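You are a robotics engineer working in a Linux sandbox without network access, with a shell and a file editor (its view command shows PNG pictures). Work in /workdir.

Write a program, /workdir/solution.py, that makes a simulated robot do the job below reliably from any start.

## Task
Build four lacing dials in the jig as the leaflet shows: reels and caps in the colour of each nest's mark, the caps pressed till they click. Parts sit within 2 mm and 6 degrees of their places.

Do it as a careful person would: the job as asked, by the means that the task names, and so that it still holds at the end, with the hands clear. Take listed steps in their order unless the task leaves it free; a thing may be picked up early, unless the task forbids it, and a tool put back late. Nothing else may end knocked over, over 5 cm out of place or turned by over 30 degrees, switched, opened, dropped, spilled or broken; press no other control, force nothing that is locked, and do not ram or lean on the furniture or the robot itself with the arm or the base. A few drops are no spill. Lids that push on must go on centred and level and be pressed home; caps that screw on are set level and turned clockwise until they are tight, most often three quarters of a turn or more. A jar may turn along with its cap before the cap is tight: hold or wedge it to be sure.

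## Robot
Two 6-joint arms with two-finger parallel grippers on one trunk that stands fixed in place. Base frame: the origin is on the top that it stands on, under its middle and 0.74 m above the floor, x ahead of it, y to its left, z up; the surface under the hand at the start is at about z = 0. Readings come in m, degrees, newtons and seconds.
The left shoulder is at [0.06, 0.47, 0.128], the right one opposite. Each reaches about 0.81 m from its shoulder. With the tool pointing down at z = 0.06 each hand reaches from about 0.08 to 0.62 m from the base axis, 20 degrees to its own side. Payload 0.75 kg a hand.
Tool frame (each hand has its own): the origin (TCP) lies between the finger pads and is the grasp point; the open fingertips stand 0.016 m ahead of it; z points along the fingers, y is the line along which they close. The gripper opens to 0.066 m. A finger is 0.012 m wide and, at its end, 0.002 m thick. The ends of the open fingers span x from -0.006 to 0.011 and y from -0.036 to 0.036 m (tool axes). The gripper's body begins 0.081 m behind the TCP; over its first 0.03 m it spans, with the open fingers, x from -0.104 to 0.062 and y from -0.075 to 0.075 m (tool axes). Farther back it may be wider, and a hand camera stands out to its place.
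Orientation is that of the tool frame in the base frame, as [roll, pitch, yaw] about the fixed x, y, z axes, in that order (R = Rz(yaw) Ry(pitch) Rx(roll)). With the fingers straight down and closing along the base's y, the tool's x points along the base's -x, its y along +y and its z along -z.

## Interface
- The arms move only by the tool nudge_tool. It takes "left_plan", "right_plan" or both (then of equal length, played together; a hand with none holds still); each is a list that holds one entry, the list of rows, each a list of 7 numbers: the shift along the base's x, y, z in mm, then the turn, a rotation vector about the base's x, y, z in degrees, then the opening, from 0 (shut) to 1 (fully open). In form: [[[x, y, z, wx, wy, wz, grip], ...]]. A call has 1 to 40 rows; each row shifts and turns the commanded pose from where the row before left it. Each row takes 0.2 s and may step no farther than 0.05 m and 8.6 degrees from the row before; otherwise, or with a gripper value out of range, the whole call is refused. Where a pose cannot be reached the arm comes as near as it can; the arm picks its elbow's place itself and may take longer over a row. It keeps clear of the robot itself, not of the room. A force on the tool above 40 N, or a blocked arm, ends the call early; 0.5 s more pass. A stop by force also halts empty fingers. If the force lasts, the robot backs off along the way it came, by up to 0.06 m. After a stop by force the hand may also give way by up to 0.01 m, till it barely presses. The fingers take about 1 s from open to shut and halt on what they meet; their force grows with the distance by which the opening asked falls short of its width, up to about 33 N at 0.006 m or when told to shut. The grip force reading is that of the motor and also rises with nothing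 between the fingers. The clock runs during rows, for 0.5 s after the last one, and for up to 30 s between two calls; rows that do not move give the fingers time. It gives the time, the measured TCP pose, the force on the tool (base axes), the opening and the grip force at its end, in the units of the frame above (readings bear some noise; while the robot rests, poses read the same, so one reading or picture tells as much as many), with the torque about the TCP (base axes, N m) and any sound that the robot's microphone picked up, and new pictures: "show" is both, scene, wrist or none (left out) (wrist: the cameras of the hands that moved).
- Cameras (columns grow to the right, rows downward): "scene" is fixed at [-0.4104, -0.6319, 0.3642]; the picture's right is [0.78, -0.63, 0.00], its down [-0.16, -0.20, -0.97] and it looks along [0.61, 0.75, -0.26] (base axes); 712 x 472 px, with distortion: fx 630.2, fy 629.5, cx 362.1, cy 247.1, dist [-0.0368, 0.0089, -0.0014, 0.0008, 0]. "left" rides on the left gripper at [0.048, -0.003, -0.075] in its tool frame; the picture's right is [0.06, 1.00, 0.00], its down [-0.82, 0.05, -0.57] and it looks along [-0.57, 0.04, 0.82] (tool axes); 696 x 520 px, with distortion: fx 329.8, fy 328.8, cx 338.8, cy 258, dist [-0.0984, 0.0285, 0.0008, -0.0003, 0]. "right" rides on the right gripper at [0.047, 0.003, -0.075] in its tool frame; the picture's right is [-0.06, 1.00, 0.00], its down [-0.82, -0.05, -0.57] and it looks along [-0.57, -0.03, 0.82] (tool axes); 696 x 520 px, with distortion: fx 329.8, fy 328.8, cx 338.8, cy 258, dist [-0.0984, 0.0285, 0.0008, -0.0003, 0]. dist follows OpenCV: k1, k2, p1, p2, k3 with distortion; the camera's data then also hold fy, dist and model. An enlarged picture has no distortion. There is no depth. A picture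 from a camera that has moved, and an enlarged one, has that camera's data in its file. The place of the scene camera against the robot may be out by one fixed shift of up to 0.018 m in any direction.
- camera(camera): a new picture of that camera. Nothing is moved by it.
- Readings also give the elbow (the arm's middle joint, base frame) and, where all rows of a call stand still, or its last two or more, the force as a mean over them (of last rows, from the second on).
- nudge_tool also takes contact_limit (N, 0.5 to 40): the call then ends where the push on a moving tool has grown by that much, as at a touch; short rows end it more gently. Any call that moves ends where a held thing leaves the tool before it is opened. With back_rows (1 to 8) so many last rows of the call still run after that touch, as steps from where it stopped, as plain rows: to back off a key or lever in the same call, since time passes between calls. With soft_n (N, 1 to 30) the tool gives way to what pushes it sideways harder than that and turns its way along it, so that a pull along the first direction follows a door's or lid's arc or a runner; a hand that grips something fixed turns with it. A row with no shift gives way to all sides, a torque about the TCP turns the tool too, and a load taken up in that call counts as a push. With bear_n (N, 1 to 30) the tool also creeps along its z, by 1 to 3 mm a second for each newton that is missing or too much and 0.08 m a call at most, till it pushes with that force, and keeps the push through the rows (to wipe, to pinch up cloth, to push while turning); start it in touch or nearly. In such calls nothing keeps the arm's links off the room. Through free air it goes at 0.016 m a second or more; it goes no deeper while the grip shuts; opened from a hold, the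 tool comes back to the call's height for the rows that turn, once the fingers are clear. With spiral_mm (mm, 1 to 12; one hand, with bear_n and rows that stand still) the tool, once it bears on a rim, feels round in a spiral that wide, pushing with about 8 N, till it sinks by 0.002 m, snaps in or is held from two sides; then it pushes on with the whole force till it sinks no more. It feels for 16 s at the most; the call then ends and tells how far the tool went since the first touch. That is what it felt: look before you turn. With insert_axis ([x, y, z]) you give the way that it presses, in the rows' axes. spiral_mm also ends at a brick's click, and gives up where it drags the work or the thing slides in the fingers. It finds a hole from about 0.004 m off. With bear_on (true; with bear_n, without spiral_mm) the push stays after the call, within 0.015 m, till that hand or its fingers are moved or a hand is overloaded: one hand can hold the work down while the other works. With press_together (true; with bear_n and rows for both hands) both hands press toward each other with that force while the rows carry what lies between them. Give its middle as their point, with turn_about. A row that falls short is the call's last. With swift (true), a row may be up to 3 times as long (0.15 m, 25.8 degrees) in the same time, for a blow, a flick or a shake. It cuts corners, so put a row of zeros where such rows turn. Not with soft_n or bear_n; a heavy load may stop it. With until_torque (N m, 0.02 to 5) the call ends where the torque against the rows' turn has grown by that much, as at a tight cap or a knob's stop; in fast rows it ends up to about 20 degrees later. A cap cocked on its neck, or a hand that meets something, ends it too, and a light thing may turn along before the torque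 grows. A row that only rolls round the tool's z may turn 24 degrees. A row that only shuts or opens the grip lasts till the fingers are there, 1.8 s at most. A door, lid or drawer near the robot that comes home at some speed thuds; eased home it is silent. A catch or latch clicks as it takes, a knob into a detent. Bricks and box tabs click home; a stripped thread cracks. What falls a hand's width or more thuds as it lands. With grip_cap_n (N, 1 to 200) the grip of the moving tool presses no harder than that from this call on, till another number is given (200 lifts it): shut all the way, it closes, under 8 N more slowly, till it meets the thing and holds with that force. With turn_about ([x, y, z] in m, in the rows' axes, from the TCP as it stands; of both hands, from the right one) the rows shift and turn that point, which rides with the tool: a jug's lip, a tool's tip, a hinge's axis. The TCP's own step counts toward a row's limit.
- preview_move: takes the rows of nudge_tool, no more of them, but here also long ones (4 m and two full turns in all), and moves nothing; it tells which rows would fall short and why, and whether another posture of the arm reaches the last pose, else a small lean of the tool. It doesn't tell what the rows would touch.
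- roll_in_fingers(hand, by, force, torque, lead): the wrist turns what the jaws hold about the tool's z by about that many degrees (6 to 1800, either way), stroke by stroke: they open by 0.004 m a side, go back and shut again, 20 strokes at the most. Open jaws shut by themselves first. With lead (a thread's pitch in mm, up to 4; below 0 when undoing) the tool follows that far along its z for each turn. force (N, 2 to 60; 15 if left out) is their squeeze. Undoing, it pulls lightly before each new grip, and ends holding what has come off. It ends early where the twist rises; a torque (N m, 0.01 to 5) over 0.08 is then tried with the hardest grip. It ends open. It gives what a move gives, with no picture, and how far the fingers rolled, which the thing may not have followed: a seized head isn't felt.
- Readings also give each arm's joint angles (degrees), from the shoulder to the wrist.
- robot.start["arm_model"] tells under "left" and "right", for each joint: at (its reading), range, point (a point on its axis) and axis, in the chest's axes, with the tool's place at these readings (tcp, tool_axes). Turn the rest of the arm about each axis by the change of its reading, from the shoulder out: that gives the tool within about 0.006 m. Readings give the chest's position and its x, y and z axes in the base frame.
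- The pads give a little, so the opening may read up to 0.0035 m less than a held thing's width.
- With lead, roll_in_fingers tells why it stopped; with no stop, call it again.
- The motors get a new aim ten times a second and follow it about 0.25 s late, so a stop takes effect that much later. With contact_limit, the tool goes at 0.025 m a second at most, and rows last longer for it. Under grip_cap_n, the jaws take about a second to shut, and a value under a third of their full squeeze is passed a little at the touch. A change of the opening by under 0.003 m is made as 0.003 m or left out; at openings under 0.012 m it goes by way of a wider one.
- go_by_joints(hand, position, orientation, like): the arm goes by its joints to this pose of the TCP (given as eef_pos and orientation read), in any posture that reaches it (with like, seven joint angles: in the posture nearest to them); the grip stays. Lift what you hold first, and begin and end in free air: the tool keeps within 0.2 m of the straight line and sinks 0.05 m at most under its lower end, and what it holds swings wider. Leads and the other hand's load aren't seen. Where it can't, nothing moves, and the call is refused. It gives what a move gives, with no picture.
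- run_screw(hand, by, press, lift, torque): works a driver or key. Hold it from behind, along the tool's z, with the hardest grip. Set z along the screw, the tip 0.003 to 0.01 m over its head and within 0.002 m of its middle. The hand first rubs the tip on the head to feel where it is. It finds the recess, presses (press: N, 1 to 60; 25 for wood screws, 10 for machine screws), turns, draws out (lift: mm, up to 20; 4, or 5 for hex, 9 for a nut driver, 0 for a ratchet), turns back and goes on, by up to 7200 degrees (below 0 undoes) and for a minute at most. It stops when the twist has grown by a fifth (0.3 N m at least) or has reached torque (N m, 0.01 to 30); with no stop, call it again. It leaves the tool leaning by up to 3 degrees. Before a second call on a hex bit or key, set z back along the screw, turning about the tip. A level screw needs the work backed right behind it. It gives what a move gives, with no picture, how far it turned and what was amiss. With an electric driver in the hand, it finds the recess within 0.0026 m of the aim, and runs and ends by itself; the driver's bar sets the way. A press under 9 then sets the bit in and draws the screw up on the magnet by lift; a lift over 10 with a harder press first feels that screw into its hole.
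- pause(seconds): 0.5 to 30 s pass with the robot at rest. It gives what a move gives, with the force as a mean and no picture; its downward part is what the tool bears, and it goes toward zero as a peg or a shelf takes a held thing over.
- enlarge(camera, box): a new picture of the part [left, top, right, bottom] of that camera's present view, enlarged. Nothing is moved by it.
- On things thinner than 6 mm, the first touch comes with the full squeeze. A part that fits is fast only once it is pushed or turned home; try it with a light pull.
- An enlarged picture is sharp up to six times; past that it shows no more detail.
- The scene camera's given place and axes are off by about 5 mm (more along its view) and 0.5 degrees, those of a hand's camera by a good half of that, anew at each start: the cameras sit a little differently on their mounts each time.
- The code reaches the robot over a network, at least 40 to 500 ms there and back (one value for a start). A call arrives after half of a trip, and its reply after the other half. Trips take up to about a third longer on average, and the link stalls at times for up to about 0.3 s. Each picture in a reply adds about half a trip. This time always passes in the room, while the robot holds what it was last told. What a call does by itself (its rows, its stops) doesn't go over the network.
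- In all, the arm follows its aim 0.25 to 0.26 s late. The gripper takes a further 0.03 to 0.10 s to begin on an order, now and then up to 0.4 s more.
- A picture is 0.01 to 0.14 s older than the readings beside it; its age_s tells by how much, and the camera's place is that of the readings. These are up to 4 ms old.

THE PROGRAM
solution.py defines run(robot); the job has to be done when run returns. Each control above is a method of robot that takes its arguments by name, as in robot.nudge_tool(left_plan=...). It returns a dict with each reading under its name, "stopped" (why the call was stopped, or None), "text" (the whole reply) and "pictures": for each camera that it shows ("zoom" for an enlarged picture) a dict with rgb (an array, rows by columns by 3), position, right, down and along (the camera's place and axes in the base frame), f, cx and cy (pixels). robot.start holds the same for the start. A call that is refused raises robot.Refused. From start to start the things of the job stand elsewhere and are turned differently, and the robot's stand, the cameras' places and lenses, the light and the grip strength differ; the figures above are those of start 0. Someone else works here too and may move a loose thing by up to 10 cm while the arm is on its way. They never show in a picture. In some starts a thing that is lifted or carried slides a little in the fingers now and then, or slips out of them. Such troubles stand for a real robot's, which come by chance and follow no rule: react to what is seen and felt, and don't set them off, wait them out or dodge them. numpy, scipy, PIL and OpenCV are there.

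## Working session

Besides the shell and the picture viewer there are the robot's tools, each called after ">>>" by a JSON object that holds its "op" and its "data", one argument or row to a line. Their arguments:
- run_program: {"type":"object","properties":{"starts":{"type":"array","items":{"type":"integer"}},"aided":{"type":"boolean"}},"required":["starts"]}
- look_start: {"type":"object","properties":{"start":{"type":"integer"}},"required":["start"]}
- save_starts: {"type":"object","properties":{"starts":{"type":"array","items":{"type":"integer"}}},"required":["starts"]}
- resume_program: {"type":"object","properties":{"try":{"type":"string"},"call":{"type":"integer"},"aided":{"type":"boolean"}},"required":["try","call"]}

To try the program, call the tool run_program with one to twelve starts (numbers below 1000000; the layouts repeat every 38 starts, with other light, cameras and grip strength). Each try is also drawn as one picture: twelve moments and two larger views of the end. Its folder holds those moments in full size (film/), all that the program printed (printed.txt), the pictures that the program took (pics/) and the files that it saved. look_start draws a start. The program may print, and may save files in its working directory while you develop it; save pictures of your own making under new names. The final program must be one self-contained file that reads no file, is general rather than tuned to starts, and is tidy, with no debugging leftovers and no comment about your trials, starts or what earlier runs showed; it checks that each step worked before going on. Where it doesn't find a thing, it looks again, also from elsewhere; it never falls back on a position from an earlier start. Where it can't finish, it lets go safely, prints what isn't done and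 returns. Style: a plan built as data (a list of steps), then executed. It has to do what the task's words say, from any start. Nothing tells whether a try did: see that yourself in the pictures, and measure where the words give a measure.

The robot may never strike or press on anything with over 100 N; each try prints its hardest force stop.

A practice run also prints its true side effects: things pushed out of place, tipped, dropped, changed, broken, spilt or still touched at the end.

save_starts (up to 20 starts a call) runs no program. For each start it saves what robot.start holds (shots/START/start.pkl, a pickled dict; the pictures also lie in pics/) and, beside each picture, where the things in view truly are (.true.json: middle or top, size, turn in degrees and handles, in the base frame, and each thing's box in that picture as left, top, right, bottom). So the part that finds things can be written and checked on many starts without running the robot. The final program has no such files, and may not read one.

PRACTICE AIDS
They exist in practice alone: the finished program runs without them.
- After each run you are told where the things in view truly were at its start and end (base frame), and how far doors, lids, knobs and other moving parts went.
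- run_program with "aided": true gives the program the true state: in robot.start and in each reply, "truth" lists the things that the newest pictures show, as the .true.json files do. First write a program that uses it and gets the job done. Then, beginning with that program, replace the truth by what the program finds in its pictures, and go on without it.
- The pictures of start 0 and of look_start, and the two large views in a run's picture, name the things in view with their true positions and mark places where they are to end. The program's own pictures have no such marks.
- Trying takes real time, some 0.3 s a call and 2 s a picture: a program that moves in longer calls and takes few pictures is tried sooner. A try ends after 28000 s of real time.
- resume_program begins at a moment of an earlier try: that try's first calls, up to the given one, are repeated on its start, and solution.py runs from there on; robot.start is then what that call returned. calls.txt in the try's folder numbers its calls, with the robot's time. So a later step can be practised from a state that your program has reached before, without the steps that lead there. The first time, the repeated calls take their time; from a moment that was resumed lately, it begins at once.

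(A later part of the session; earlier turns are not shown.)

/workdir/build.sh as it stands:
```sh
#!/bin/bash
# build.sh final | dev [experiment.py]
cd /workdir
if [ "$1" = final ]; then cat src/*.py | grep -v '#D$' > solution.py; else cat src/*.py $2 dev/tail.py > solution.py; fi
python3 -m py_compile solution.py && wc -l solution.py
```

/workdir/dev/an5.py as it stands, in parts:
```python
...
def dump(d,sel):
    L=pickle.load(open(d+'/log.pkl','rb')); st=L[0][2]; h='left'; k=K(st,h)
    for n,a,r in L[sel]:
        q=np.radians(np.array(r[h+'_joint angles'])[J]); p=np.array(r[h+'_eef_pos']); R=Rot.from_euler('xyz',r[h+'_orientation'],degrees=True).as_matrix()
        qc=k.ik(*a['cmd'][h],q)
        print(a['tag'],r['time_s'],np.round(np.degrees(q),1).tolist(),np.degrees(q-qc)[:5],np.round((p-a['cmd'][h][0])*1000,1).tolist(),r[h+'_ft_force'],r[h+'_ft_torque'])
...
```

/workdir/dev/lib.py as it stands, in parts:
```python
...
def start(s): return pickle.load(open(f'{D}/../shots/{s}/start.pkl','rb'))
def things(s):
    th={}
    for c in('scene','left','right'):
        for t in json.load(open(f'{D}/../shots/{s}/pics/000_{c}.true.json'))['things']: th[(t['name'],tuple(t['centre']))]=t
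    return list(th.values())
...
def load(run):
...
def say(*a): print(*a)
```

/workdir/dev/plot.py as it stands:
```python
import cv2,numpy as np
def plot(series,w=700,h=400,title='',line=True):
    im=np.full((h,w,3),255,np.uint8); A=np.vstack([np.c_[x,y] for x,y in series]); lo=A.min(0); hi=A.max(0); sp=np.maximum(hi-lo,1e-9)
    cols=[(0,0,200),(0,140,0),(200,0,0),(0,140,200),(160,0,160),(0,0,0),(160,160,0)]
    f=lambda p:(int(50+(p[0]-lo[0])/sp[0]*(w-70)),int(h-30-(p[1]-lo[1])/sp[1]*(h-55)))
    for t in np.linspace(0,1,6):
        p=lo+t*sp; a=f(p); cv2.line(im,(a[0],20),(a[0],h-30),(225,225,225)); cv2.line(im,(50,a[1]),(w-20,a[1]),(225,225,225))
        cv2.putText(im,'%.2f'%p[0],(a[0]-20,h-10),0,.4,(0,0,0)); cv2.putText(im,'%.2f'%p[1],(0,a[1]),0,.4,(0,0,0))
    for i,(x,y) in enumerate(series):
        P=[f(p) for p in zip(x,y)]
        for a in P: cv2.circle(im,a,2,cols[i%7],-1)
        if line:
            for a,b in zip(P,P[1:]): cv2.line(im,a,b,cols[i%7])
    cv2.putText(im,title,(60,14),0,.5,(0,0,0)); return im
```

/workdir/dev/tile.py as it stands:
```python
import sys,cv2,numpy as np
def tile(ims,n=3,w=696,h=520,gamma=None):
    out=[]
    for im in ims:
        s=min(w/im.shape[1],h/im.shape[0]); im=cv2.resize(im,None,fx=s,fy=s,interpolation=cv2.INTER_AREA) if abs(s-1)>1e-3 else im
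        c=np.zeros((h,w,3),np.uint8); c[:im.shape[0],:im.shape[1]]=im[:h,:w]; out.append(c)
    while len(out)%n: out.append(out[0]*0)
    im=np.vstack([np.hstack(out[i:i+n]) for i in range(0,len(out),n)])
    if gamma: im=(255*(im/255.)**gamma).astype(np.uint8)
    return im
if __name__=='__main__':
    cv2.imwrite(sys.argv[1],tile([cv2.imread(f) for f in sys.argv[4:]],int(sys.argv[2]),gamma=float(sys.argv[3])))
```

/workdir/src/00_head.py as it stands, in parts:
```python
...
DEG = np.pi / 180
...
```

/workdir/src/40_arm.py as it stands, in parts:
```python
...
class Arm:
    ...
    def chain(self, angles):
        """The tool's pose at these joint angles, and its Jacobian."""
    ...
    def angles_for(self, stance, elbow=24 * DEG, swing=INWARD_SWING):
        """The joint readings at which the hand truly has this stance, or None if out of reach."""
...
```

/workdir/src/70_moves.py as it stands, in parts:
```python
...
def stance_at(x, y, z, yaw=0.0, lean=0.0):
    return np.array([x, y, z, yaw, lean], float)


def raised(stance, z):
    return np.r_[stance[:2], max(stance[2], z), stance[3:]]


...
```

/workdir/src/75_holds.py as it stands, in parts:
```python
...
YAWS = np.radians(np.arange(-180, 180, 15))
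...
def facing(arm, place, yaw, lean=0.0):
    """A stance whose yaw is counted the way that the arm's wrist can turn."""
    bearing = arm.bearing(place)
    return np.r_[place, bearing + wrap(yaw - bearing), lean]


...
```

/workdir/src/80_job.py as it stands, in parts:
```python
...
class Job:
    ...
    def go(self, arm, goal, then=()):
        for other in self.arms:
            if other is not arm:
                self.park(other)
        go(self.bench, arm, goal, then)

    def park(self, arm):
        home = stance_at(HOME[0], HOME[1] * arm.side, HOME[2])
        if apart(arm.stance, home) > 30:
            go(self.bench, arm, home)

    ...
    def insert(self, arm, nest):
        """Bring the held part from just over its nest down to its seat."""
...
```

```bash
cd /workdir && cat src/75_holds.py src/90_plan.py dev/tail.py dev/x8.py ev.sh ed.py
```

```text
# ---------------------------------------------------------------------------- choosing a hold

LEANS = np.radians([0, -12, 12, -23, 23, -33, 33, -40, 42, 49, 54, 57])
NEST_LEANS = LEANS[:5]
NEAR_LEANS = np.radians([-36, 50])      # how far the hand may lean to set a part down about upright
EDGE_LEANS = np.radians([-44, 59])      # and on its edge
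YAWS = np.radians(np.arange(-180, 180, 15))
EASY_REACH = 500.0


@dataclass
class Hold:
    """A way for one hand to stand round a part."""
    cost: float
    arm: Arm
    stance: np.ndarray
    opening: float

    @property
    def margins(self):
        """The stance, and one a little nearer the arm's base that corrections may lead to."""
        return [self.stance, toward(self.stance, self.arm.pivots[0], 8) - (0, 0, 2, 0, 0)]


def facing(arm, place, yaw, lean=0.0):
    """A stance whose yaw is counted the way that the arm's wrist can turn."""
    bearing = arm.bearing(place)
    return np.r_[place, bearing + wrap(yaw - bearing), lean]


def stance_round(arm, part, yaw, lean):
    sink = 1.2 + 2 * np.sin(part.pose.tilt) - 2 * abs(np.sin(lean))
    place = part.waist - UP * sink
    place[2] = max(place[2], part.floor + 0.8 + 2 * abs(np.sin(lean)))
    return facing(arm, place, yaw, lean)


def in_reach(arm, stance):
    untwisted = abs(stance[3] - arm.bearing(hand_pose(stance)(WRIST))) < 160 * DEG
    return untwisted and all(arm.angles_for(s) is not None for s in (stance, raised(stance, TRAVEL)))


def strain(bench, arm, stance):
    """What a stance costs for leaning, a long or cramped reach, tall things near and having failed."""
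    pose = hand_pose(stance)
    tall = bench.gap_to_tall(pose(hand_points(FULL_OPENING)))
    cramp = 215 - np.linalg.norm(pose((-11, 0, -77)) - (*arm.pivots[0, :2], 35))
    if tall < 8 or cramp > 45 or pose(BODY)[:, 2].min() < 5 or not in_reach(arm, stance):
        return np.inf
    failures = sum(hold.arm is arm and apart(hold.stance, stance) < 20
                   and np.abs(hold.stance[3:] - stance[3:]).max() < 0.3 for hold in bench.failed)
    stretch = apart(pose(WRIST), arm.pivots[0]) - EASY_REACH
    excess = np.maximum([stretch / 25, cramp / 6, (35 - tall) / 6], 0)
    return abs(stance[4]) / (3 * DEG) + excess @ excess + 10 * failures


def holds_at(bench, arm, part, leans=LEANS, yaws=YAWS, ignored=None):
    """The ways this hand can stand round a part without touching anything, best first."""
    holds = []
    for lean in leans if apart(part.pose.t, arm.pivots[0]) < 720 else ():
        if holds and min(hold.cost for hold in holds) < abs(lean) / (3 * DEG):
            break
        for yaw in yaws:
            stance = stance_round(arm, part, yaw, lean)
            cost = strain(bench, arm, stance) + (wrap(yaw - arm.bearing(stance) / 2) / 1.5) ** 2
            for spare in (7.0, 4.0) if cost < np.inf else ():
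                low = bench.clearance(stance, part.width + 2 * spare, ignored or part, part.floor)
                if low > (5 if spare > 5 else 1.5):
                    cost += max(0, 9 - low) ** 2 / 4 + 7 - spare
                    holds.append(Hold(cost, arm, stance, part.width + 2 * spare))
                    break
    return sorted(holds, key=lambda hold: hold.cost)


def hold_at_nest(bench, arm, part, nest, lean, turns):
    """The best way for this hand to stand over a nest, turned by one of these angles against
    the jig, or None; its camera is best on the marks' side."""
    seated = Part(part.kind, part.colour, bench.jig @ bench.seat(nest, part.kind))
    stances = [stance_round(arm, seated, bench.jig.yaw + angle, lean) for angle in turns]
    holds = [Hold(strain(bench, arm, stance) + min(12, (wrap(angle) / 0.6) ** 2), arm, stance, 0.0)
             for stance, angle in zip(stances, turns)]
    return min((hold for hold in holds if hold.cost < np.inf), key=lambda hold: hold.cost, default=None)


def direct_routes(bench, part, nest):
    """Ways to take an upright part straight to a nest: (hold at the part, hold at the nest)."""
    for arm in bench.arms:
        best = np.inf
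        for lean in NEST_LEANS:
            end = abs(lean) / (1.5 * DEG) < best and hold_at_nest(bench, arm, part, nest, lean, YAWS[::2])
            for start in holds_at(bench, arm, part, [lean]) if end else ():
                if part.kind is HOUSING:
                    turns = start.stance[3] - part.pose.yaw + np.array([0, np.pi])
                    end = hold_at_nest(bench, arm, part, nest, lean, turns)
                if end and start.cost + end.cost < best:
                    best = start.cost + end.cost
                    yield start, end


def hold_at_free_spot(bench, giver, part, lean, taker, taking_leans, room_wanted=30, ignored=None):
    """A way for one hand to set a part down where another, or the same, can pick it up; or None.

    Its cost counts the picking up as well."""
    spots, room = bench.free_spots(part.kind, ignored)
    reach = np.array([np.linalg.norm((spots - arm.pivots[0])[:, :2], axis=1) for arm in (giver, taker)])
    excess = np.maximum(np.maximum(reach - EASY_REACH, 0) / 25, np.maximum(300 - reach, 0) / 50)
    costs = np.sum(excess ** 2, axis=0) + np.maximum(room_wanted - room, 0) ** 2 / room_wanted
    holds, tried = [], []
    for spot in spots[np.argsort(costs + reach[0] / 500)]:
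        if len(holds) == 4 or len(tried) == 30:
            break
        if all(apart(spot, other) > 25 for other in tried):
            tried.append(spot)
            there = part.moved(Pose(t=spot - (*part.waist[:2], part.lowest)))
            for taking in holds_at(bench, taker, there, taking_leans, YAWS[::2], ignored)[:1]:
                holds += [replace(hold, cost=hold.cost + taking.cost + len(tried))
                          for hold in holds_at(bench, giver, there, [lean], YAWS, ignored)[:1]]
    return min(holds, key=lambda hold: hold.cost, default=None)


def relay_routes(bench, part, nest):
    """Ways to set an upright part down where it can be taken on to the nest; the costs count that."""
    starts = [hold for giver in bench.arms for hold in holds_at(bench, giver, part)[:1]]
    for taker in bench.arms:
        ends = [hold_at_nest(bench, taker, part, nest, lean, YAWS[::2]) for lean in NEST_LEANS]
        last = min(filter(None, ends), key=lambda hold: hold.cost, default=None)
        for start in starts if last else ():
            end = hold_at_free_spot(bench, start.arm, part, start.stance[4], taker, last.stance[4:], ignored=part)
            if end:
                yield start, replace(end, cost=end.cost + last.cost)


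def holds_across(bench, arm, part, lean):
    """This hand's holds at a fallen part that close square to its axis."""
    axis = part.pose.R[:, 2]
    slant = np.hypot(*axis[:2])
    swerves = YAWS if slant < 0.2 else np.radians([0, 180, 12, -12, 168, -168])
    return holds_at(bench, arm, part, [lean], np.arctan2(axis[1], axis[0]) + swerves)


def righting_routes(bench, part):
    """Ways to set a fallen part down more nearly upright, by leaning the hand from one side to
    the other; failing that, ways to move it as it lies to a place with room for that."""
    turning, moving = [], []
    for arm, lean in product(bench.arms, LEANS):
        for start in holds_across(bench, arm, part, lean)[:6]:
            axis = turn(-UP * start.stance[3]) @ part.pose.R[:, 2]
            upright = wrap(lean - np.arctan2(-axis[0], axis[2]))
            final = np.clip(upright, *(EDGE_LEANS if abs(upright) > 100 * DEG else NEAR_LEANS))
            left = abs(final - upright)
            if left < 88 * DEG and left < max(part.pose.tilt - 30 * DEG, DEG):
                turning.append((start.cost + left / (2 * DEG), start, final))
            moving.append((start.cost + 100, start, lean))
    for options in (turning, moving):
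        for cost, start, final in sorted(options, key=lambda option: option[0])[:4]:
            spin = turn(hand_pose(start.stance).R[:, 1] * (start.stance[4] - final))
            after = part.moved(Pose(spin))
            next_leans = np.radians([49, 54] if after.pose.tilt > 120 * DEG else [0])
            end = hold_at_free_spot(bench, start.arm, after, final, start.arm, next_leans, 60, part)
            if end:
                yield replace(start, cost=cost), replace(end, opening=part.width + 14)
                return


def route_cost(route):
    return route[0].cost + route[1].cost


# ---------------------------------------------------------------------------- the plan

@dataclass(frozen=True)
class Step:
    words: str
    action: callable
    arguments: tuple = ()


LEFT, RIGHT = 0, 1
ATTEMPTS = 10
LEAFLET = [(kind, 0) for kind in KINDS] + [(kind, nest) for kind in KINDS for nest in (1, 2, 3)]
PLAN = [
    Step("calibrate the left arm at the jig", Job.calibrate, (LEFT,)),
    Step("calibrate the right arm at the jig", Job.calibrate, (RIGHT,)),
    Step("look over the right of the bench", Job.survey, (RIGHT,)),
    Step("look over the left of the bench", Job.survey, (LEFT,)),
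    *(Step(f"fit a {kind.name} in nest {nest + 1} from the left", Job.fit_part, (kind, nest))
      for kind, nest in LEAFLET),
    Step("take the hands away", Job.withdraw),
]


def attempt(job, action, *arguments):
    """Do something once; returns what went wrong, or None."""
    try:
        action(job, *arguments)
    except (Setback, job.robot.Refused) as setback:
        say(setback)  #D
        return str(setback)
    return None


def carry_out(job, step):
    """Do a step, tidying up after each setback; returns the last setback if it never worked."""
    for _ in range(ATTEMPTS):
        setback = attempt(job, step.action, *step.arguments)
        if setback is None:
            return None
        if all(attempt(job, Job.recover) for _ in range(4)):
            break
    return setback


def run(robot):
    job = Job(robot)
    for number, step in enumerate(PLAN):
        setback = carry_out(job, step)
        if setback:
            attempt(job, Job.withdraw)
            print(f"Stopped: {setback}. Not done:", "; ".join(step.words for step in PLAN[number:]))
            return
    print("Four dials are built and their caps have snapped home.")

# ---- development only
import pickle, time as _time
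np.set_printoptions(suppress=True,precision=2,linewidth=200,floatmode='fixed',sign=' ')
LOG=[]; NOTES=[]
def log(*a): trace('*',*a)
def say(*a): print(f'[{len(LOG)-1}]',*a); log(*a)
TRACE=[]
def trace(*a): TRACE.append(' '.join(map(str,(f'[{len(LOG)-1}]',*a))))
def keep(tag,**k): NOTES.append((len(LOG)-1,tag,{n:(('pose',v.R,v.t) if isinstance(v,Pose) else v) for n,v in k.items()}))
def true_near(rb,place,part):
    th=[t for t in (rb.last.get('truth') or []) if part.kind.name.split()[-1] in t['name'] and np.hypot(*(np.array(t['centre'][:2])*1000-place[:2]))<25]
    return [(np.int32(np.round(np.array(t['centre'])*1000)).tolist(),t['yaw'],t['tilt'],t['foot_top_z']) for t in th] if th else ''
class Rec:
    def __init__(s,rb):
        s.rb=rb; s.start=rb.start; s.Refused=rb.Refused; s.add('start',{},rb.start); s.last=rb.start
    def add(s,n,k,r):
        r=dict(r); r['pictures']={c:dict(p,rgb=cv2.imencode('.png',p['rgb'])[1]) for c,p in (r.get('pictures') or {}).items()}
        LOG.append((n,k,r))
    def __getattr__(s,n):
        def f(**k):
            r=getattr(s.rb,n)(**k); s.add(n,k,r); s.last=r
            extra=[l for l in r['text'].split('\n') if l and not l.startswith(('left_','right_','time_s','chest','left joints','right joints'))]
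            if n not in('enlarge','camera') and (r['stopped'] or extra) and 'every row is in reach' not in r['text']: log('  !',n,r['stopped'],str(extra)[:400])
            return r
        return f
_run=globals().get('experiment') or run
def run(robot):
    rec=Rec(robot); t=_time.process_time()
    try: _run(rec)
    except SystemExit as e: say("EXIT",e)
    finally:
        say('calls',len(LOG),'pics',sum(len(r['pictures']) for _,_,r in LOG),'cpu',round(_time.process_time()-t),'t',[r.get('time_s') for _,_,r in LOG if r.get('time_s')][-1:])
        open('trace.txt','w').write('\n'.join(TRACE)+'\n')
        pickle.dump((LOG,NOTES),open('log.pkl','wb'))

# practice only: let parts fall on purpose, to exercise the recovery
_rng=np.random.default_rng(); _place=Job.place; _left=[6]
def _dropping(self,hold,nest):
    arm=hold.arm
    if _left[0]>0 and _rng.random()<(0.65 if arm.held.kind is RING else 0.25):
        _left[0]-=1
        for _ in range(12):
            s=hold.stance+np.r_[_rng.uniform(-70,35),_rng.uniform(-45,45),0,_rng.uniform(-1,1),0]; s[2]=_rng.uniform(65,85); s[4]=_rng.choice([-35,40,57])*DEG
            try: self.go(arm,s)
            except NoWay: continue
            arm.grip=(arm.held.width+10)/66
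            rows=[[0,0,0,*(arm.tool.R[:,1]*np.sign(s[4])*-4).tolist(),arm.grip]]*2
            arm.send([arm.aim.shifted(np.r_[_rng.normal(0,12,2),3])],rest=3); arm.set_opening(0)
            say('DROP',arm.held.kind.name); raise Setback('let fall')
    return _place(self,hold,nest)
Job.place=_dropping
#!/bin/bash
# ev.sh RUN a b : the notable lines of a run between two calls
grep -E "^\[[0-9]+\] (\*|set down|grip)" runs/$1/trace.txt | sed 's/ratchet //g;s/  */ /g;s/\[ /[/g;s/\* //' | awk -v a=$2 -v b=$3 -F'[][]' '$2>=a && $2<=b' | cut -c1-${4:-150}
def sub(f,a,b,n=1):
    f='/workdir/src/'+f; s=open(f).read(); assert s.count(a)>=1,(f,a); open(f,'w').write(s.replace(a,b) if n==0 else s.replace(a,b,n))
def between(f,a,b,new):
    f='/workdir/src/'+f; s=open(f).read(); i=s.index(a); j=s.index(b,i) if b else len(s); open(f,'w').write(s[:i]+new+s[j:])
```

```bash
cd /workdir && cat src/30_things.py src/55_hunt.py
```

```text
# ---------------------------------------------------------------------------- the things

JIG_TOP = 15.2                          # the jig's frame: on its top, amid the nests, marks at -x
NEST_Y = (99.0, 33.0, -33.0, -99.0)
PLATE = np.array([(-44.2, -145.4, -JIG_TOP), (36.6, 145.4, 0.0)])
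MARK_X = (-39.13, -30.68)
TIP = np.array([3.5, 0.0, 16.0])        # midway between the fingertips, in the tool's frame
FULL_OPENING = 66.0


def plate_edges(z):
    (near, _, _), (far, end, _) = PLATE
    return ([segment((x, -135, z), (x, 135, z), (np.sign(x), 0, 0), "grey", 40) for x in (near, far)]
            + [segment((-36, y, z), (28, y, z), (0, np.sign(y), 0), "grey", 14) for y in (end, -end)])


def jig_shape(colours, empty_nests):
    screws = product((-32, 24), (135, -135))
    edges = plate_edges(0) + [rim(4.35, 0, "dark", count=12).moved(Pose.flat(x, y)) for x, y in screws]
    for nest, (y, colour) in enumerate(zip(NEST_Y, colours)):
        for side, x in zip((-1, 1), MARK_X):
            edges.append(segment((x, y - 16, 0), (x, y + 16, 0), (side, 0, 0), colour, 14))
            end = y + side * 17.72
            edges.append(segment((-37.5, end, 0), (-32.5, end, 0), (0, side, 0), colour, 5))
        if nest in empty_nests:
            edges.append(rim(17.55, 0, "dark", stretch=6.1, count=28).moved(Pose.flat(0, y)))
    return Shape([], inner=joined(edges))


def fingers_shape(opening):
    lines = (((9.35, 0.70, 14), (14.24, 11.22, -10), (1, 0, 0), 20),
             ((8.0, 0.15, 16), (0.5, 0.1, 16), (0, -1, 0), 8),
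             ((-0.57, -0.64, 12), (-15.5, 3.52, -30), (0, -1, 0), 20))
    spread = np.array([0, opening / 2, 0])
    return Shape([], inner=joined([
        segment((spread + start) * mirror, (spread + end) * mirror, across * mirror, "dark", count)
        for start, end, across, count in lines for mirror in np.array([(1, 1, 1), (1, -1, 1)])]))


def finger_outlines(opening):
    """Polygons in the tool's frame that cover the fingers as the hand's camera sees them."""
    outline = np.array([(11.5, -1.5, 17), (11.5, 3, 17), (17, 14, -10), (22, 22, -25), (22, 90, -30),
                        (-60, 90, -50), (-40, -1, -50), (-3, -2, 17)]) + (0, opening / 2, 0)
    return [outline, outline * (1, -1, 1)]


@cache
def housing_shape(colour):
    solids = [(0, 17.05, 0.5, 1.8, 6), (12.03, 14.4, 1.8, 11.4, 0), (0, 2.4, 1.8, 19, 0)]
    outline = [rim(17.05, z, colour, stretch=6) for z in (0.5, 1.8)] + [rim(14.4, 11.4, colour)]
    inner = [rim(12.03, 11.85, colour), rim(1.9, 19.75, "pale", count=12)]
    return Shape(solids, joined(outline), joined(inner))


@cache
def reel_shape(colour):
    solids = [(3, 11.25, 0.45, 6.5, 0), (3, 6.5, 6.5, 15.6, 0)]
    outline = [rim(11.25, 0.45, colour), rim(11.25, 6.5, colour), rim(6.5, 15.6, colour)]
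    under = [rim(3, 0, "dark", count=24), rim(11.3, 1.3, colour)]
    return Shape(solids, joined(outline), rim(3, 16.1, "dark", count=24), joined(under))


@cache
def ring_shape(colour):
    solids = [(7.15, 14.4, 2.1, 6.6, 0), (7.15, 13.9, 6.6, 7.3, 0), (7.7, 11.4, 0.4, 2.1, 0)]
    outline = [rim(14.6, 2.1, colour), rim(14.4, 6.6, colour), rim(13.9, 7.6, colour)]
    under = [rim(7.15, 1.0, colour, sign=-1), rim(11.75, 1.1, colour)]
    return Shape(solids, joined(outline), rim(7.15, 7.3, colour, sign=-1), joined(under))


@cache
def cap_shape(colour):
    solids = [(14.8, 17.5, 1.1, 9.3, 0), (0, 16.1, 9.3, 11, 0)]
    outline = [rim(17.68, 1.1, colour), rim(17.5, 9.3, colour), rim(16.1, 11, colour)]
    under = [rim(14.9, 0, "pale", sign=-1), rim(14.75, 9.2, "pale")]
    return Shape(solids, joined(outline), rim(9.04, 11.05, colour, sign=-1), joined(under))


@cache
def nested_housing_shape(colour):
    edges = [rim(12.03, 11.85, colour), rim(1.9, 19.75, "pale", count=16), rim(17, 1.9, colour, stretch=6)]
    return Shape([(0, 2.4, 2, 19, 0), (12.03, 14.4, 1.8, 11.4, 0)], inner=joined(edges))


@cache
def nested_reel_shape(colour):
    solids = [(12, 14.4, -2, 9.5, 0), (3, 6.5, 6.5, 15.5, 0), (0, 2.4, 0, 17, 0)]
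    edges = [rim(11.25, 6.7, colour), rim(6.55, 15.6, "pale"), rim(3, 16.1, colour, sign=-1, count=24)]
    return Shape(solids, inner=joined(edges))


@dataclass(frozen=True)
class Kind:
    name: str
    colours: tuple
    shape: callable
    nested: callable    # what shows of it in its place
    radius: float       # of its footprint
    height: float
    grips: tuple        # (width, height on its axis) where it is gripped; the last one if it has fallen
    entry: float        # height of its foot above the jig's top where it begins to go in
    seat: float         # and in a finished dial


HOUSING = Kind("housing", ("dark",), housing_shape, nested_housing_shape, 23.0, 20.0,
               ((28.8, 7.7), (28.8, 9.0)), 0.0, -2.1)
REEL = Kind("reel", ("red", "blue"), reel_shape, nested_reel_shape, 11.3, 16.0,
            ((13.0, 11.4), (22.6, 3.4)), 18.0, 0.2)
RING = Kind("ratchet ring", ("pale",), ring_shape, ring_shape, 14.5, 7.5, ((28.5, 4.4),), 16.3, 8.9)
CAP = Kind("cap", ("red", "blue"), cap_shape, cap_shape, 18.0, 11.0, ((35.2, 4.4),), 17.0, 9.9)
KINDS = (HOUSING, REEL, RING, CAP)


@dataclass(eq=False)
class Part:
    kind: Kind
    colour: str
    pose: Pose
    doubt: float = 0.0      # distance of the camera that placed it; more if partly hidden
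    fallen: bool = False    # it does not stand upright on the bench
    floor: float = 0.0      # height of the surface round it

    @property
    def shape(self):
        return self.kind.shape(self.colour)

    @property
    def width(self):
        return self.kind.grips[-1 if self.fallen else 0][0]

    @property
    def waist(self):
        """The point of its axis at which it is gripped."""
        return self.pose(UP * self.kind.grips[-1 if self.fallen else 0][1])

    @property
    def middle(self):
        return self.pose(UP * self.kind.height / 2)

    @property
    def lowest(self):
        return np.vstack(self.hulls())[:, 2].min()

    def is_a(self, kind, colour):
        return self.kind is kind and self.colour == colour

    def moved(self, pose):
        return replace(self, pose=pose @ self.pose, floor=0.0)

    def hulls(self, margin=0.0):
        """Point sets whose convex hulls make up the part."""
        return [self.pose(np.vstack([rim(outer + margin, z, "dark", stretch, count=20).points
                                     for z in (low, high)]))
                for _, outer, low, high, stretch in self.shape.solids]


def corners(box):
    return np.array([(x, y, z) for x in box[:, 0] for y in box[:, 1] for z in box[:, 2]])

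# ---------------------------------------------------------------------------- finding a fallen part

PATCH, PATCH_PIXEL, TILE = 144, 0.6, 28.0       # a patch's pixels, the mm of one, and the mm between patches
BINS = 8                                        # directions of edges that are told apart


@cache
def templates(kind, colour):
    """How a part looks in any attitude and at a few sizes: for each, its axes in the camera's
    frame and its size, then the offsets in a patch of some of its edge points and of its body."""
    shape, eye = kind.shape(colour), np.array([0, 0, -150.0])
    body = np.vstack([rim(max((inner + outer) / 2, 0.8 * outer), (low + high) / 2, colour, stretch,
                          count=int(outer)).points for inner, outer, low, high, stretch in shape.solids])
    spins = np.arange(0, np.pi, 30 * DEG) if kind is HOUSING else [0]
    found = []
    for tilt in np.radians([t for t in range(0, 181, 15) if t != 90 or kind in (HOUSING, REEL)]):
        bearings = np.linspace(0, 2 * np.pi, max(1, round(24 * np.sin(tilt))), endpoint=False)
        for bearing, spin in product(bearings, spins):
            axes = turn(UP * bearing) @ turn((0, np.pi - tilt, 0)) @ turn(UP * spin)
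            pose = Pose(axes, -axes[:, 2] * kind.height / 2)
            edges = shape.edges(pose.inverse()(eye)).moved(pose)
            edges = edges[np.linspace(0, len(edges.points) - 1, 56).astype(int)]
            bins = np.rint(np.arctan2(edges.along[:, 0], -edges.along[:, 1]) / np.pi * BINS) % BINS
            for size in (0.94, 1.0, 1.06):
                offsets = [np.rint(p[:, :2] / (1 - p[:, 2:] / eye[2]) * size / PATCH_PIXEL) @ (1, PATCH)
                           for p in (edges.points, pose(body))]
                found.append((axes, size, np.int32(offsets[0] + bins * PATCH ** 2), np.int32(offsets[1])))
    return [np.array(column) for column in zip(*found)]


def patch_toward(view, point):
    """A camera turned straight at a point, and where the view shows each pixel of its patch."""
    ray = point - view.pose.t
    distance = np.linalg.norm(ray)
    right = np.cross(view.pose.R[:, 1], ray)
    right /= np.linalg.norm(right)
    camera = Pose(np.c_[right, np.cross(ray / distance, right), ray / distance], view.pose.t)
    x, y = np.meshgrid(*[(np.arange(PATCH) - PATCH / 2) * PATCH_PIXEL] * 2)
    return camera, distance, view.project(camera(np.stack([x, y, 0 * x + distance], -1)))


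def edge_maps(patch):
    """For each direction, how clearly an edge runs near each pixel of a patch (0 to 1)."""
    logs = np.log(cv2.GaussianBlur(patch, (0, 0), 0.6) + 25)
    slopes = np.stack([cv2.Sobel(logs, cv2.CV_32F, *way) / 8 for way in ((1, 0), (0, 1))], -1)
    steepest = np.argmax(np.linalg.norm(slopes, axis=-1), axis=-1)
    slope = np.take_along_axis(slopes, steepest[..., None, None], axis=2)[:, :, 0]
    strength = np.clip(np.linalg.norm(slope, axis=-1) / 0.04 - 0.25, 0, 1)
    angle = np.arctan2(slope[..., 1], slope[..., 0])
    maps = [cv2.dilate(strength * np.cos(angle - k * np.pi / BINS) ** 10, np.ones((3, 3))) for k in range(BINS)]
    return np.float32([cv2.GaussianBlur(m, (3, 3), 0) for m in maps])


def guesses_near(view, layers, kind, colour, point, count):
    """The best (score, pose) of a part in any attitude about a point.

    `layers` holds four masks: the part's colour, that colour where nothing known explains it,
    the edges of known things, and the ground on which a part may lie."""
    axes, sizes, edge_offsets, body_offsets = templates(kind, colour)
    camera, distance, pixels = patch_toward(view, point)
    shown = view.shows(pixels)
    coloured, fresh, explained, ground = np.moveaxis(view.sample(layers, pixels), -1, 0) * shown
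    steps = np.arange(-24, 25, 2) + PATCH // 2
    middles = (steps[:, None] * PATCH + steps).ravel()
    around = np.int32(rim((kind.radius + 4) / PATCH_PIXEL, 0, colour).points[:, :2]) @ (1, PATCH)
    lies_free = (ground - 0.65 * shown).ravel()[middles[:, None] + around].mean(axis=1) > 0
    filled = cv2.blur(fresh, (int(1.6 * kind.radius / PATCH_PIXEL),) * 2).ravel()[middles] > 0.1
    middles = middles[lies_free & filled]
    if not len(middles):
        return []
    blur = 0.3 * view.focal[0] * PATCH_PIXEL / distance
    maps = edge_maps(view.sample(cv2.GaussianBlur(view.smooth, (0, 0), blur), pixels))
    maps = np.where(shown, np.minimum(maps, 1 - 0.6 * explained), np.float32(0.35))

    def mean_over(image, offsets):
        return sum(image.ravel()[column[:, None] + middles] for column in offsets.T) / offsets.shape[1]

    scores = (mean_over(maps, edge_offsets) * np.minimum(mean_over(coloured, body_offsets) / 0.65, 1) ** 2
              * np.minimum(mean_over(fresh, body_offsets) / 0.4, 1))
    scores *= 0.85 + 0.15 * (axes[:, :, 2] @ camera.R[2])[:, None] ** 2       # things mostly lie flat
    guesses = []
    for best in np.argsort(-scores.max(axis=1))[:400]:
        row, column = divmod(middles[np.argmax(scores[best])], PATCH)
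        middle = np.r_[(np.array([column, row]) - PATCH / 2) * PATCH_PIXEL, distance] / sizes[best]
        pose = camera @ Pose(axes[best], middle - axes[best][:, 2] * kind.height / 2)
        if all(pose.R[:, 2] @ other.R[:, 2] < np.cos(25 * DEG) for _, other in guesses):
            guesses.append((scores[best].max(), pose))
        if len(guesses) == count:
            break
    return guesses


def turned_over(part):
    flip = Pose(turn((np.pi, 0, 0)), UP * part.kind.height)
    return replace(part, pose=part.pose @ flip)


def shows_its_top(view, part):
    """Whether the face of a ring or cap that is turned to the camera is its top: the ring's is
    plain where its foot is stepped, and the cap's bears a pale badge."""
    height = part.kind.height * (part.pose.inverse()(view.pose.t)[2] > 0)
    radii = np.linspace(8.7, 12.7, 17) if part.kind is RING else np.linspace(1, 7, 7)
    pixels = view.project(part.pose(np.stack([rim(radius, height, "pale").points for radius in radii], 1)))
    colours = view.sample(cv2.GaussianBlur(view.smooth, (0, 0), 1.5), pixels)[view.shows(pixels).all(axis=1)]
    if not len(colours):
        return True
    if part.kind is CAP:
        trace('  badge', np.median(colours.min(axis=2) / (colours.max(axis=2) + 1)))  #D
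        return np.median(colours.min(axis=2) / (colours.max(axis=2) + 1)) > 0.62
    light = np.log(colours.mean(axis=2) + 4)
    trace('  plain', np.percentile(np.abs(light[:, 3:] - light[:, :-3]).max(axis=1), (25, 50, 75)) * 100)  #D
    return np.median(np.abs(light[:, 3:] - light[:, :-3]).max(axis=1)) < 0.04


def fit_fallen(view, parts):
    """Fit a part to an enlarged picture from these guesses; the part and its share of edges found."""
    view = copy.copy(view)
    view.either_way = parts[0].kind is RING         # the jig may be paler than a ring, or darker

    def refined(part):
        pose = view.pose.inverse() @ part.pose
        for search in (2.5, 1.2, 1.2):
            fit = fit_shape([view], part.shape, pose, spread_of(part.kind, 6, 6, 10, 15), search)
            pose = fit.pose
        return replace(part, pose=view.pose @ pose), fit

    def merit(pair):
        part, fit = pair
        edge_on = part.kind in (RING, CAP) and abs(fit.pose.inverse().t[2]) < 0.15 * np.linalg.norm(fit.pose.t)
        if edge_on or part.lowest < -9:
            return 0.0
        return fit.share ** 2 * np.sqrt(fit.matched) * (0.9 + 0.1 * part.pose.R[2, 2] ** 2)

    level = replace(parts[0], pose=Pose.flat(*parts[0].middle - UP * parts[0].kind.height / 2, parts[0].pose.yaw))
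    part, fit = max(map(refined, [*parts, level, turned_over(level)]), key=merit)
    if part.kind in (RING, CAP) and shows_its_top(view, part) != (part.pose.inverse()(view.pose.t)[2] > 0):
        part, fit = refined(turned_over(part))
    return part, fit.share * (merit((part, fit)) > 0)


def spread_of(kind, sideways, upward, tilt, yaw):
    return [sideways, sideways, upward, tilt * DEG, tilt * DEG, yaw * DEG if kind is HOUSING else 1e-4]
```

```bash
cd /workdir && cat dev/x7.py dev/lib.py; ls shots | head -60 | tr '\n' ' '; ls shots/14 shots/14/pics; cat src/50_find.py | head -60
```

```text
def experiment(robot):
    job=Job(robot); left,arm=job.arms
    job.park(left); go(job.bench,arm,stance_at(300,-300,150))
    rng=np.random.default_rng(1); out=[]
    while len(out)<1300:
        s=facing(arm,(rng.uniform(-80,230),rng.uniform(-660,60),rng.choice([5,5,35,62,120])),rng.uniform(-np.pi,np.pi),rng.choice(LEANS))
        q=arm.angles_for(s,12*DEG,82*DEG)
        if q is None or abs(q[5])>160*DEG or hand_pose(s)(BODY)[:,2].min()<6: continue
        if np.hypot(*(s[:2]-arm.pivots[0,:2]))<110 or (s[0]>150 and rng.random()<.6): continue
        path=np.linspace(arm.angles,q,9)[1:]
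        rows=arm.rows([arm.chain(a)[0] for a in path],longest=np.inf)
        t=robot.rb.preview_move(right_plan=[rows])['text']
        out.append((s,q,t))
    pickle.dump(out,open('map.pkl','wb'))
    say(sum('every row' in t for s,q,t in out))
import glob,os,pickle,sys,json
D=os.path.dirname(os.path.abspath(__file__))
_src=''.join(open(f).read() for f in sorted(glob.glob(D+'/../src/*.py')))
exec(compile(_src,'src','exec'))
from tile import tile
from plot import plot
np.set_printoptions(suppress=True,precision=2,linewidth=170,floatmode='fixed',sign=' ')
def cam_pose(p): return Pose(Rotation.from_matrix(np.c_[p['right'],p['down'],p['along']]).as_matrix(),np.array(p['position'])*1000)
def tool_pose(r,h): return Pose(Rotation.from_euler('xyz',r[h+'_orientation'],degrees=True).as_matrix(),np.array(r[h+'_eef_pos'])*1000)
def draw(view,shape,pose,s=1,im=None,col=(0,255,255),gamma=.7):
    if im is None:
        im=cv2.resize(view.rgb[...,::-1],None,fx=s,fy=s,interpolation=cv2.INTER_CUBIC); im=(255*(im/255.)**gamma).astype(np.uint8)
    e=shape.edges(pose.inverse().t); uv=view.pixels(pose(e.points)); ok=view.shows(uv)
    for u,o in zip(uv,ok):
        if np.all(np.abs(u)<5000): cv2.circle(im,tuple(np.int32(((u+.5)*s-.5)*16)),16,col if o else (255,0,255),-1,cv2.LINE_AA,4)
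    return im
def start(s): return pickle.load(open(f'{D}/../shots/{s}/start.pkl','rb'))
def things(s):
    th={}
    for c in('scene','left','right'):
        for t in json.load(open(f'{D}/../shots/{s}/pics/000_{c}.true.json'))['things']: th[(t['name'],tuple(t['centre']))]=t
    return list(th.values())
class Fake:
    def __init__(s,st): s.start=st
def maskim(v):
    b=bench_colour(v); m=colour_masks(v,b); return np.uint8(m@np.array([(0,110,0),(0,0,255),(255,0,0),(255,255,255),(0,0,0)])*(0.5+0.5*v.clear[...,None]))
def gam(rgb,g=.7): return (255*(rgb[...,::-1]/255.)**g).astype(np.uint8)
def load(run):
    LOG,NOTES=pickle.load(open(glob.glob(f'{D}/../runs/{run}*/log.pkl')[0] if not os.path.exists(f'{D}/../runs/{run}/log.pkl') else f'{D}/../runs/{run}/log.pkl','rb'))
    class P(dict):
        def __getitem__(s,k):
            v=dict.__getitem__(s,k)
            if k=='rgb' and v.ndim<3: v=cv2.imdecode(v,cv2.IMREAD_COLOR)
            return v
    for n,k,r in LOG: r['pictures']={c:P(p) for c,p in r['pictures'].items()}
    return LOG,[(i,t,{n:(Pose(v[1],v[2]) if isinstance(v,tuple) and len(v)==3 and isinstance(v[0],str) and v[0]=='pose' else v) for n,v in d.items()}) for i,t,d in NOTES]
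def pics(L): return [(i,c,p) for i,(n,k,r) in enumerate(L) for c,p in r['pictures'].items()]
def log(*a): print(*a)
def keep(*a,**k): pass
def trace(*a): pass
def say(*a): print(*a)
0 1 10 1000 1001 1002 1003 11 12 129 13 14 15 16 17 18 19 2 20 21 22 23 24 25 26 27 28 29 3 30 31 32 33 34 35 36 37 38 39 4 5 53 6 7 76 8 9 91 shots/14:
pics
start.pkl

shots/14/pics:
000_left.json
000_left.png
000_left.true.json
000_right.json
000_right.png
000_right.true.json
000_scene.json
000_scene.png
000_scene.true.json

# ---------------------------------------------------------------------------- finding things

BENCH = np.array([(-200.0, -690.0), (680.0, 690.0)])       # where loose parts are looked for


def blobs(mask):
    closed = cv2.morphologyEx(np.uint8(mask), cv2.MORPH_CLOSE, np.ones((3, 3), np.uint8))
    outlines = cv2.findContours(closed, cv2.RETR_EXTERNAL, cv2.CHAIN_APPROX_NONE)[0]
    return [outline[:, 0] for outline in outlines if len(outline) >= 16]


def find_marks(view, masks):
    """The coloured oblongs that could be the jig's marks: (colour, middle)."""
    marks = []
    for colour in ("red", "blue"):
        for outline in blobs(masks[..., COLOURS.index(colour)] * view.clear):
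            footprint = np.float32(view.on_level(outline, JIG_TOP)[:, :2])
            middle, sides, _ = cv2.minAreaRect(footprint)
            if 27 < max(sides) < 46 and 5 < min(sides) < 13 and view.shows(outline).all():
                marks.append((colour, np.array(middle)))
    return marks


def find_jig(view):
    """The colours of the marks from left to right and the jig's fit, if all four marks show."""
    bench = bench_colour(view)
    marks = [] if bench is None else find_marks(view, colour_masks(view, bench))
    model = np.array([(np.mean(MARK_X), y, 0) for y in NEST_Y])
    spread, found = np.array([20, 20, 20, 0.04, 0.04, 0.1]), []
    for row in permutations(marks[:8], 4):
        colours, middles = zip(*row)
        steps = np.diff(middles, axis=0)
        lengths = np.linalg.norm(steps, axis=1)
        if np.abs(lengths - 66).max() > 14 or np.abs(steps - steps.mean(axis=0)).max() > 9:
            continue
        level = Pose.flat(*np.mean(middles, axis=0), JIG_TOP, np.arctan2(*steps[1] * (1, -1)))
        guess = view.pose.inverse() @ level @ Pose.flat(-np.mean(MARK_X), 0)
        pixels = view.project(np.c_[middles, [JIG_TOP] * 4])
        step = least_squares(lambda s: np.r_[(view.pixels(guess.nudged(s)(model)) - pixels).ravel(),
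                                             s / spread], np.zeros(6)).x
        pose = guess.nudged(step)
        for _ in range(3):
            fit = fit_shape([view], jig_shape(colours, range(4)), pose, spread, 1.2)
            pose = fit.pose
        if fit.share > 0.55:
            found.append((colours, fit))
    return max(found, key=lambda pair: pair[1].share, default=None)


def fit_fingers(picture, arm):
    view = View(picture, Pose())
    shape, given = fingers_shape(arm.opening), arm.given_mount.inverse()
    fits = [fit_shape([view], shape, given.shifted((0, 0, depth)), [3] * 3 + [0.3 * DEG] * 3, 8)
            for depth in (-6, -3, 0, 3, 6)]
    return max(fits, key=lambda fit: fit.matched)


def silhouette(view, part, corner, size):
    mask = np.zeros(size[::-1], np.uint8)
```

```bash
cd /workdir && cat > dev/near1.py <<'E'
from lib import *
rows=[]
for s in list(range(38)):
    st=start(s)
    piv={h:(np.array(st['arm_model'][h]['point'][0])+st['chest position'])*1000 for h in('left','right')}
    seen=set()
    for t in things(s):
        if not any(k in t['name'] for k in('housing','reel','ring','cap')): continue
        c=np.array(t['centre'])*1000
        for h,p in piv.items():
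            d=np.hypot(*(c-p)[:2]); b=np.degrees(np.arctan2(-(c[1]-p[1])*np.sign(p[1]),c[0]-p[0]))
            if d<200 or (b>95 and d<330): rows.append((round(d),round(b),s,t['name'],np.int32(c).tolist(),h))
for r in sorted(rows): print(r)
pickle.dump(rows,open('near.pkl','wb'))
E
cd dev && python3 near1.py | cut -c1-100; python3 - <<'E'
import pickle,numpy as np
out=pickle.load(open('/workdir/runs/025_start3/map.pkl','rb'))
import collections
print(collections.Counter(t[:10] for s,q,t in out))
for s,q,t in out:
    if 'every row' not in t: print(t[:500]); break
E
```

```text
(134, 10, 21, 'red lace reel', [192, 446, 8], 'left')
(136, 4, 29, 'red lace reel', [196, 461, 8], 'left')
(137, 22, 5, 'ratchet ring', [187, -419, 4], 'right')
(138, 44, 30, 'blue dial cap', [160, -375, 6], 'right')
(139, 90, 29, 'ratchet ring', [59, -331, 4], 'right')
(142, 40, 2, 'ratchet ring', [169, -379, 4], 'right')
(143, 95, 10, 'dial housing', [48, 328, 10], 'left')
(149, -2, 19, 'red lace reel', [209, 474, 8], 'left')
(149, 47, 12, 'red dial cap', [161, -361, 6], 'right')
(151, 2, 3, 'ratchet ring', [211, -466, 4], 'right')
(151, 62, 13, 'red lace reel', [130, 336, 8], 'left')
(152, 102, 14, 'ratchet ring', [29, -321, 4], 'right')
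(153, 61, 0, 'red dial cap', [134, -336, 6], 'right')
(154, -3, 25, 'dial housing', [214, 477, 10], 'left')
(154, 86, 11, 'ratchet ring', [71, -316, 4], 'right')
(154, 100, 3, 'ratchet ring', [34, -318, 4], 'right')
(155, 81, 26, 'red dial cap', [83, -317, 6], 'right')
(156, -25, 18, 'blue lace reel', [202, 535, 8], 'left')
(158, 18, 25, 'red dial cap', [210, -420, 6], 'right')
(159, 2, 30, 'ratchet ring', [219, -463, 4], 'right')
(160, 46, 7, 'blue dial cap', [171, -355, 6], 'right')
(160, 71, 22, 'dial housing', [113, 319, 10], 'left')
(161, 86, 26, 'dial housing', [70, 309, 10], 'left')
(162, 0, 8, 'red dial cap', [222, -469, 6], 'right')
(164, 58, 5, 'dial housing', [146, 330, 10], 'left')
(170, 65, 1, 'blue lace reel', [132, 316, 8], 'left')
(170, 65, 31, 'red lace reel', [132, 316, 8], 'left')
(171, -38, 26, 'red lace reel', [194, 576, 8], 'left')
(171, 52, 14, 'ratchet ring', [166, -336, 4], 'right')
(174, 2, 2, 'dial housing', [234, 465, 10], 'left')
(175, 15, 18, 'dial housing', [229, 424, 10], 'left')
(175, 85, 23, 'blue dial cap', [76, -296, 6], 'right')
(176, 111, 15, 'red lace reel', [-2, -305, 8], 'right')
(177, 52, 36, 'blue lace reel', [169, 331, 8], 'left')
(177, 72, 21, 'red dial cap', [114, -301, 6], 'right')
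(178, -8, 17, 'blue dial cap', [236, -496, 6], 'right')
(181, -1, 12, 'ratchet ring', [241, -472, 4], 'right')
(182, 44, 18, 'red dial cap', [191, -343, 6], 'right')
(182, 56, 19, 'ratchet ring', [161, -319, 4], 'right')
(182, 60, 27, 'dial housing', [152, 313, 10], 'left')
(182, 72, 34, 'blue lace reel', [115, 296, 8], 'left')
(184, -46, 10, 'dial housing', [188, 602, 10], 'left')
(185, 20, 11, 'blue lace reel', [234, 406, 8], 'left')
(185, 61, 8, 'ratchet ring', [150, -308, 4], 'right')
(187, 40, 18, 'blue lace reel', [203, 350, 8], 'left')
(191, 24, 29, 'dial housing', [235, 392, 10], 'left')
(191, 28, 30, 'ratchet ring', [229, -381, 4], 'right')
(195, 31, 16, 'blue lace reel', [227, 369, 8], 'left')
(195, 67, 35, 'red dial cap', [137, -291, 6], 'right')
(196, -9, 13, 'ratchet ring', [254, -500, 4], 'right')
(196, 20, 26, 'blue lace reel', [245, 404, 8], 'left')
(196, 60, 37, 'ratchet ring', [157, -300, 4], 'right')
(197, 39, 20, 'ratchet ring', [212, -345, 4], 'right')
(224, 111, 15, 'ratchet ring', [-19, 260, 4], 'left')
(309, 110, 15, 'red dial cap', [-45, 179, 6], 'left')
Counter({'right hand': 664, 'every row ': 636})
right hand would fall short: row 6, 7, 8 (row 6: the arm would meet the robot's body; short by 0.041 m and 12.0 degrees; no clear posture reaches the last pose from here)
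```

```bash
cd /workdir && ls runs/028_start14 | head; ./ev.sh 028_start14 560 720 170 | head -30; python3 - <<'E'
import sys; sys.path.insert(0,'/workdir/dev')
from lib import *
print([(t['name'],np.int32(np.array(t['centre'])*1000).tolist()) for t in things(14) if 'reel' in t['name']])
E
cat > dev/x9.py <<'E'
def experiment(robot):
    job=Job(robot); arm,other=job.arms
    job.park(other); go(job.bench,arm,stance_at(250,260,100))
    out=[]
    for xy in [(58,350),(35,345),(100,360),(150,400),(178,470),(165,540),(0,320),(20,300)]:
        for lean in np.radians([0,-12,12,-23,23,-33,33,-40,42,49,57]):
            for yaw in YAWS[::2]:
                s=facing(arm,(*xy,8),yaw,lean)
                qs=[arm.angles_for(x,12*DEG,100*DEG) for x in (raised(s,62),raised(s,35),s)]
                if any(q is None for q in qs) or abs(qs[2][5])>165*DEG: continue
                path=[*np.linspace(arm.angles,qs[0],6)[1:],*qs[1:]]
                rows=arm.rows([arm.chain(a)[0] for a in path],longest=np.inf)
                t=robot.rb.preview_move(left_plan=[rows])['text']
                out.append((s,qs[2],t))
    pickle.dump(out,open('map.pkl','wb'))
    say(len(out),sum('every row' in t for s,q,t in out))
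E
./build.sh dev dev/x9.py
```

```text
calls.txt
film
film.png
log.pkl
pics
printed.txt
solution.py
trace.txt
[569] seated reel l 1 [0.49 -0.03 -0.27] [-0.11 0.01 0.00] 0.93 110 [([228, -17, 24], 149.0, 0, [0.016, 0.032])]
[577] grip 11.4 29.8 [0.05 0.16 0.30]
[593] seated reel l 1 [0.22 0.53 -0.42] [0.35 -0.19 -0.00] 0.88 106 [([227, -83, 24], -73.0, 0, [0.016, 0.032])]
[593] == 3 red reel left [66 349 11] [-59 -40] relay [310 -30 11] [75 -40] 54.6
[594] ! preview_move None ["left hand would fall short: row 18 (row 18: the arm would meet the robot's body; short by 0.004 m and 1.0 degrees; no clear posture reaches th
[595] ! preview_move None ["left hand would fall short: row 21 (row 21: the arm would meet the robot's body; short by 0.004 m and 1.0 degrees; no clear posture reaches th
[595] == 3 red reel left [66 349 11] [-59 -40] relay [310 -30 11] [75 -40] 74.6
[596] ! preview_move None ["left hand would fall short: row 18 (row 18: the arm would meet the robot's body; short by 0.004 m and 1.0 degrees; no clear posture reaches th
[597] ! preview_move None ["left hand would fall short: row 21 (row 21: the arm would meet the robot's body; short by 0.004 m and 1.0 degrees; no clear posture reaches th
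[597] == 3 red reel left [66 349 11] [-59 -40] relay [310 -30 11] [75 -40] 94.6
[598] ! preview_move None ["left hand would fall short: row 18 (row 18: the arm would meet the robot's body; short by 0.004 m and 1.0 degrees; no clear posture reaches th
[599] ! preview_move None ["left hand would fall short: row 21 (row 21: the arm would meet the robot's body; short by 0.004 m and 1.0 degrees; no clear posture reaches th
[599] == 3 red reel left [66 349 11] [-30 -40] relay [310 -30 11] [75 -40] 103.0
[600] ! preview_move None ["left hand would fall short: row 18, 22 (row 18: the arm would meet the robot's body; short by 0.011 m and 2.0 degrees; no clear posture reache
[601] ! preview_move None ["left hand would fall short: row 21, 25 (row 21: the arm would meet the robot's body; short by 0.011 m and 2.0 degrees; no clear posture reache
[601] == 3 red reel left [66 349 11] [-210 54] relay [310 -30 11] [-90 54] 115.0
[601] == 3 red reel left [66 349 11] [-59 -40] relay [310 -30 11] [75 -40] 114.6
[602] ! preview_move None ["left hand would fall short: row 18 (row 18: the arm would meet the robot's body; short by 0.004 m and 1.0 degrees; no clear posture reaches th
[603] ! preview_move None ["left hand would fall short: row 21 (row 21: the arm would meet the robot's body; short by 0.004 m and 1.0 degrees; no clear posture reaches th
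[603] == 3 red reel left [66 349 11] [-30 -40] relay [310 -30 11] [75 -40] 123.0
[604] ! preview_move None ["left hand would fall short: row 18, 22 (row 18: the arm would meet the robot's body; short by 0.011 m and 2.0 degrees; no clear posture reache
[605] ! preview_move None ["left hand would fall short: row 21, 25 (row 21: the arm would meet the robot's body; short by 0.011 m and 2.0 degrees; no clear posture reache
[605] == 3 red reel left [66 349 11] [-210 54] relay [310 -30 11] [-90 54] 135.0
[605] == 3 red reel left [66 349 11] [-59 -40] relay [310 -30 11] [75 -40] 134.6
[606] ! preview_move None ["left hand would fall short: row 18 (row 18: the arm would meet the robot's body; short by 0.004 m and 1.0 degrees; no clear posture reaches th
[607] ! preview_move None ["left hand would fall short: row 21 (row 21: the arm would meet the robot's body; short by 0.004 m and 1.0 degrees; no clear posture reaches th
[607] == 3 red reel left [66 349 11] [-30 -40] relay [310 -30 11] [75 -40] 143.0
[608] ! preview_move None ["left hand would fall short: row 18, 22 (row 18: the arm would meet the robot's body; short by 0.011 m and 2.0 degrees; no clear posture reache
[609] ! preview_move None ["left hand would fall short: row 21, 25 (row 21: the arm would meet the robot's body; short by 0.011 m and 2.0 degrees; no clear posture reache
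[609] == 3 red reel left [66 349 11] [-210 54] relay [310 -30 11] [-90 54] 155.0
[('blue lace reel', [68, 56, 8]), ('blue lace reel', [105, -46, 8]), ('red lace reel', [247, 272, 8])]
2110 solution.py
```

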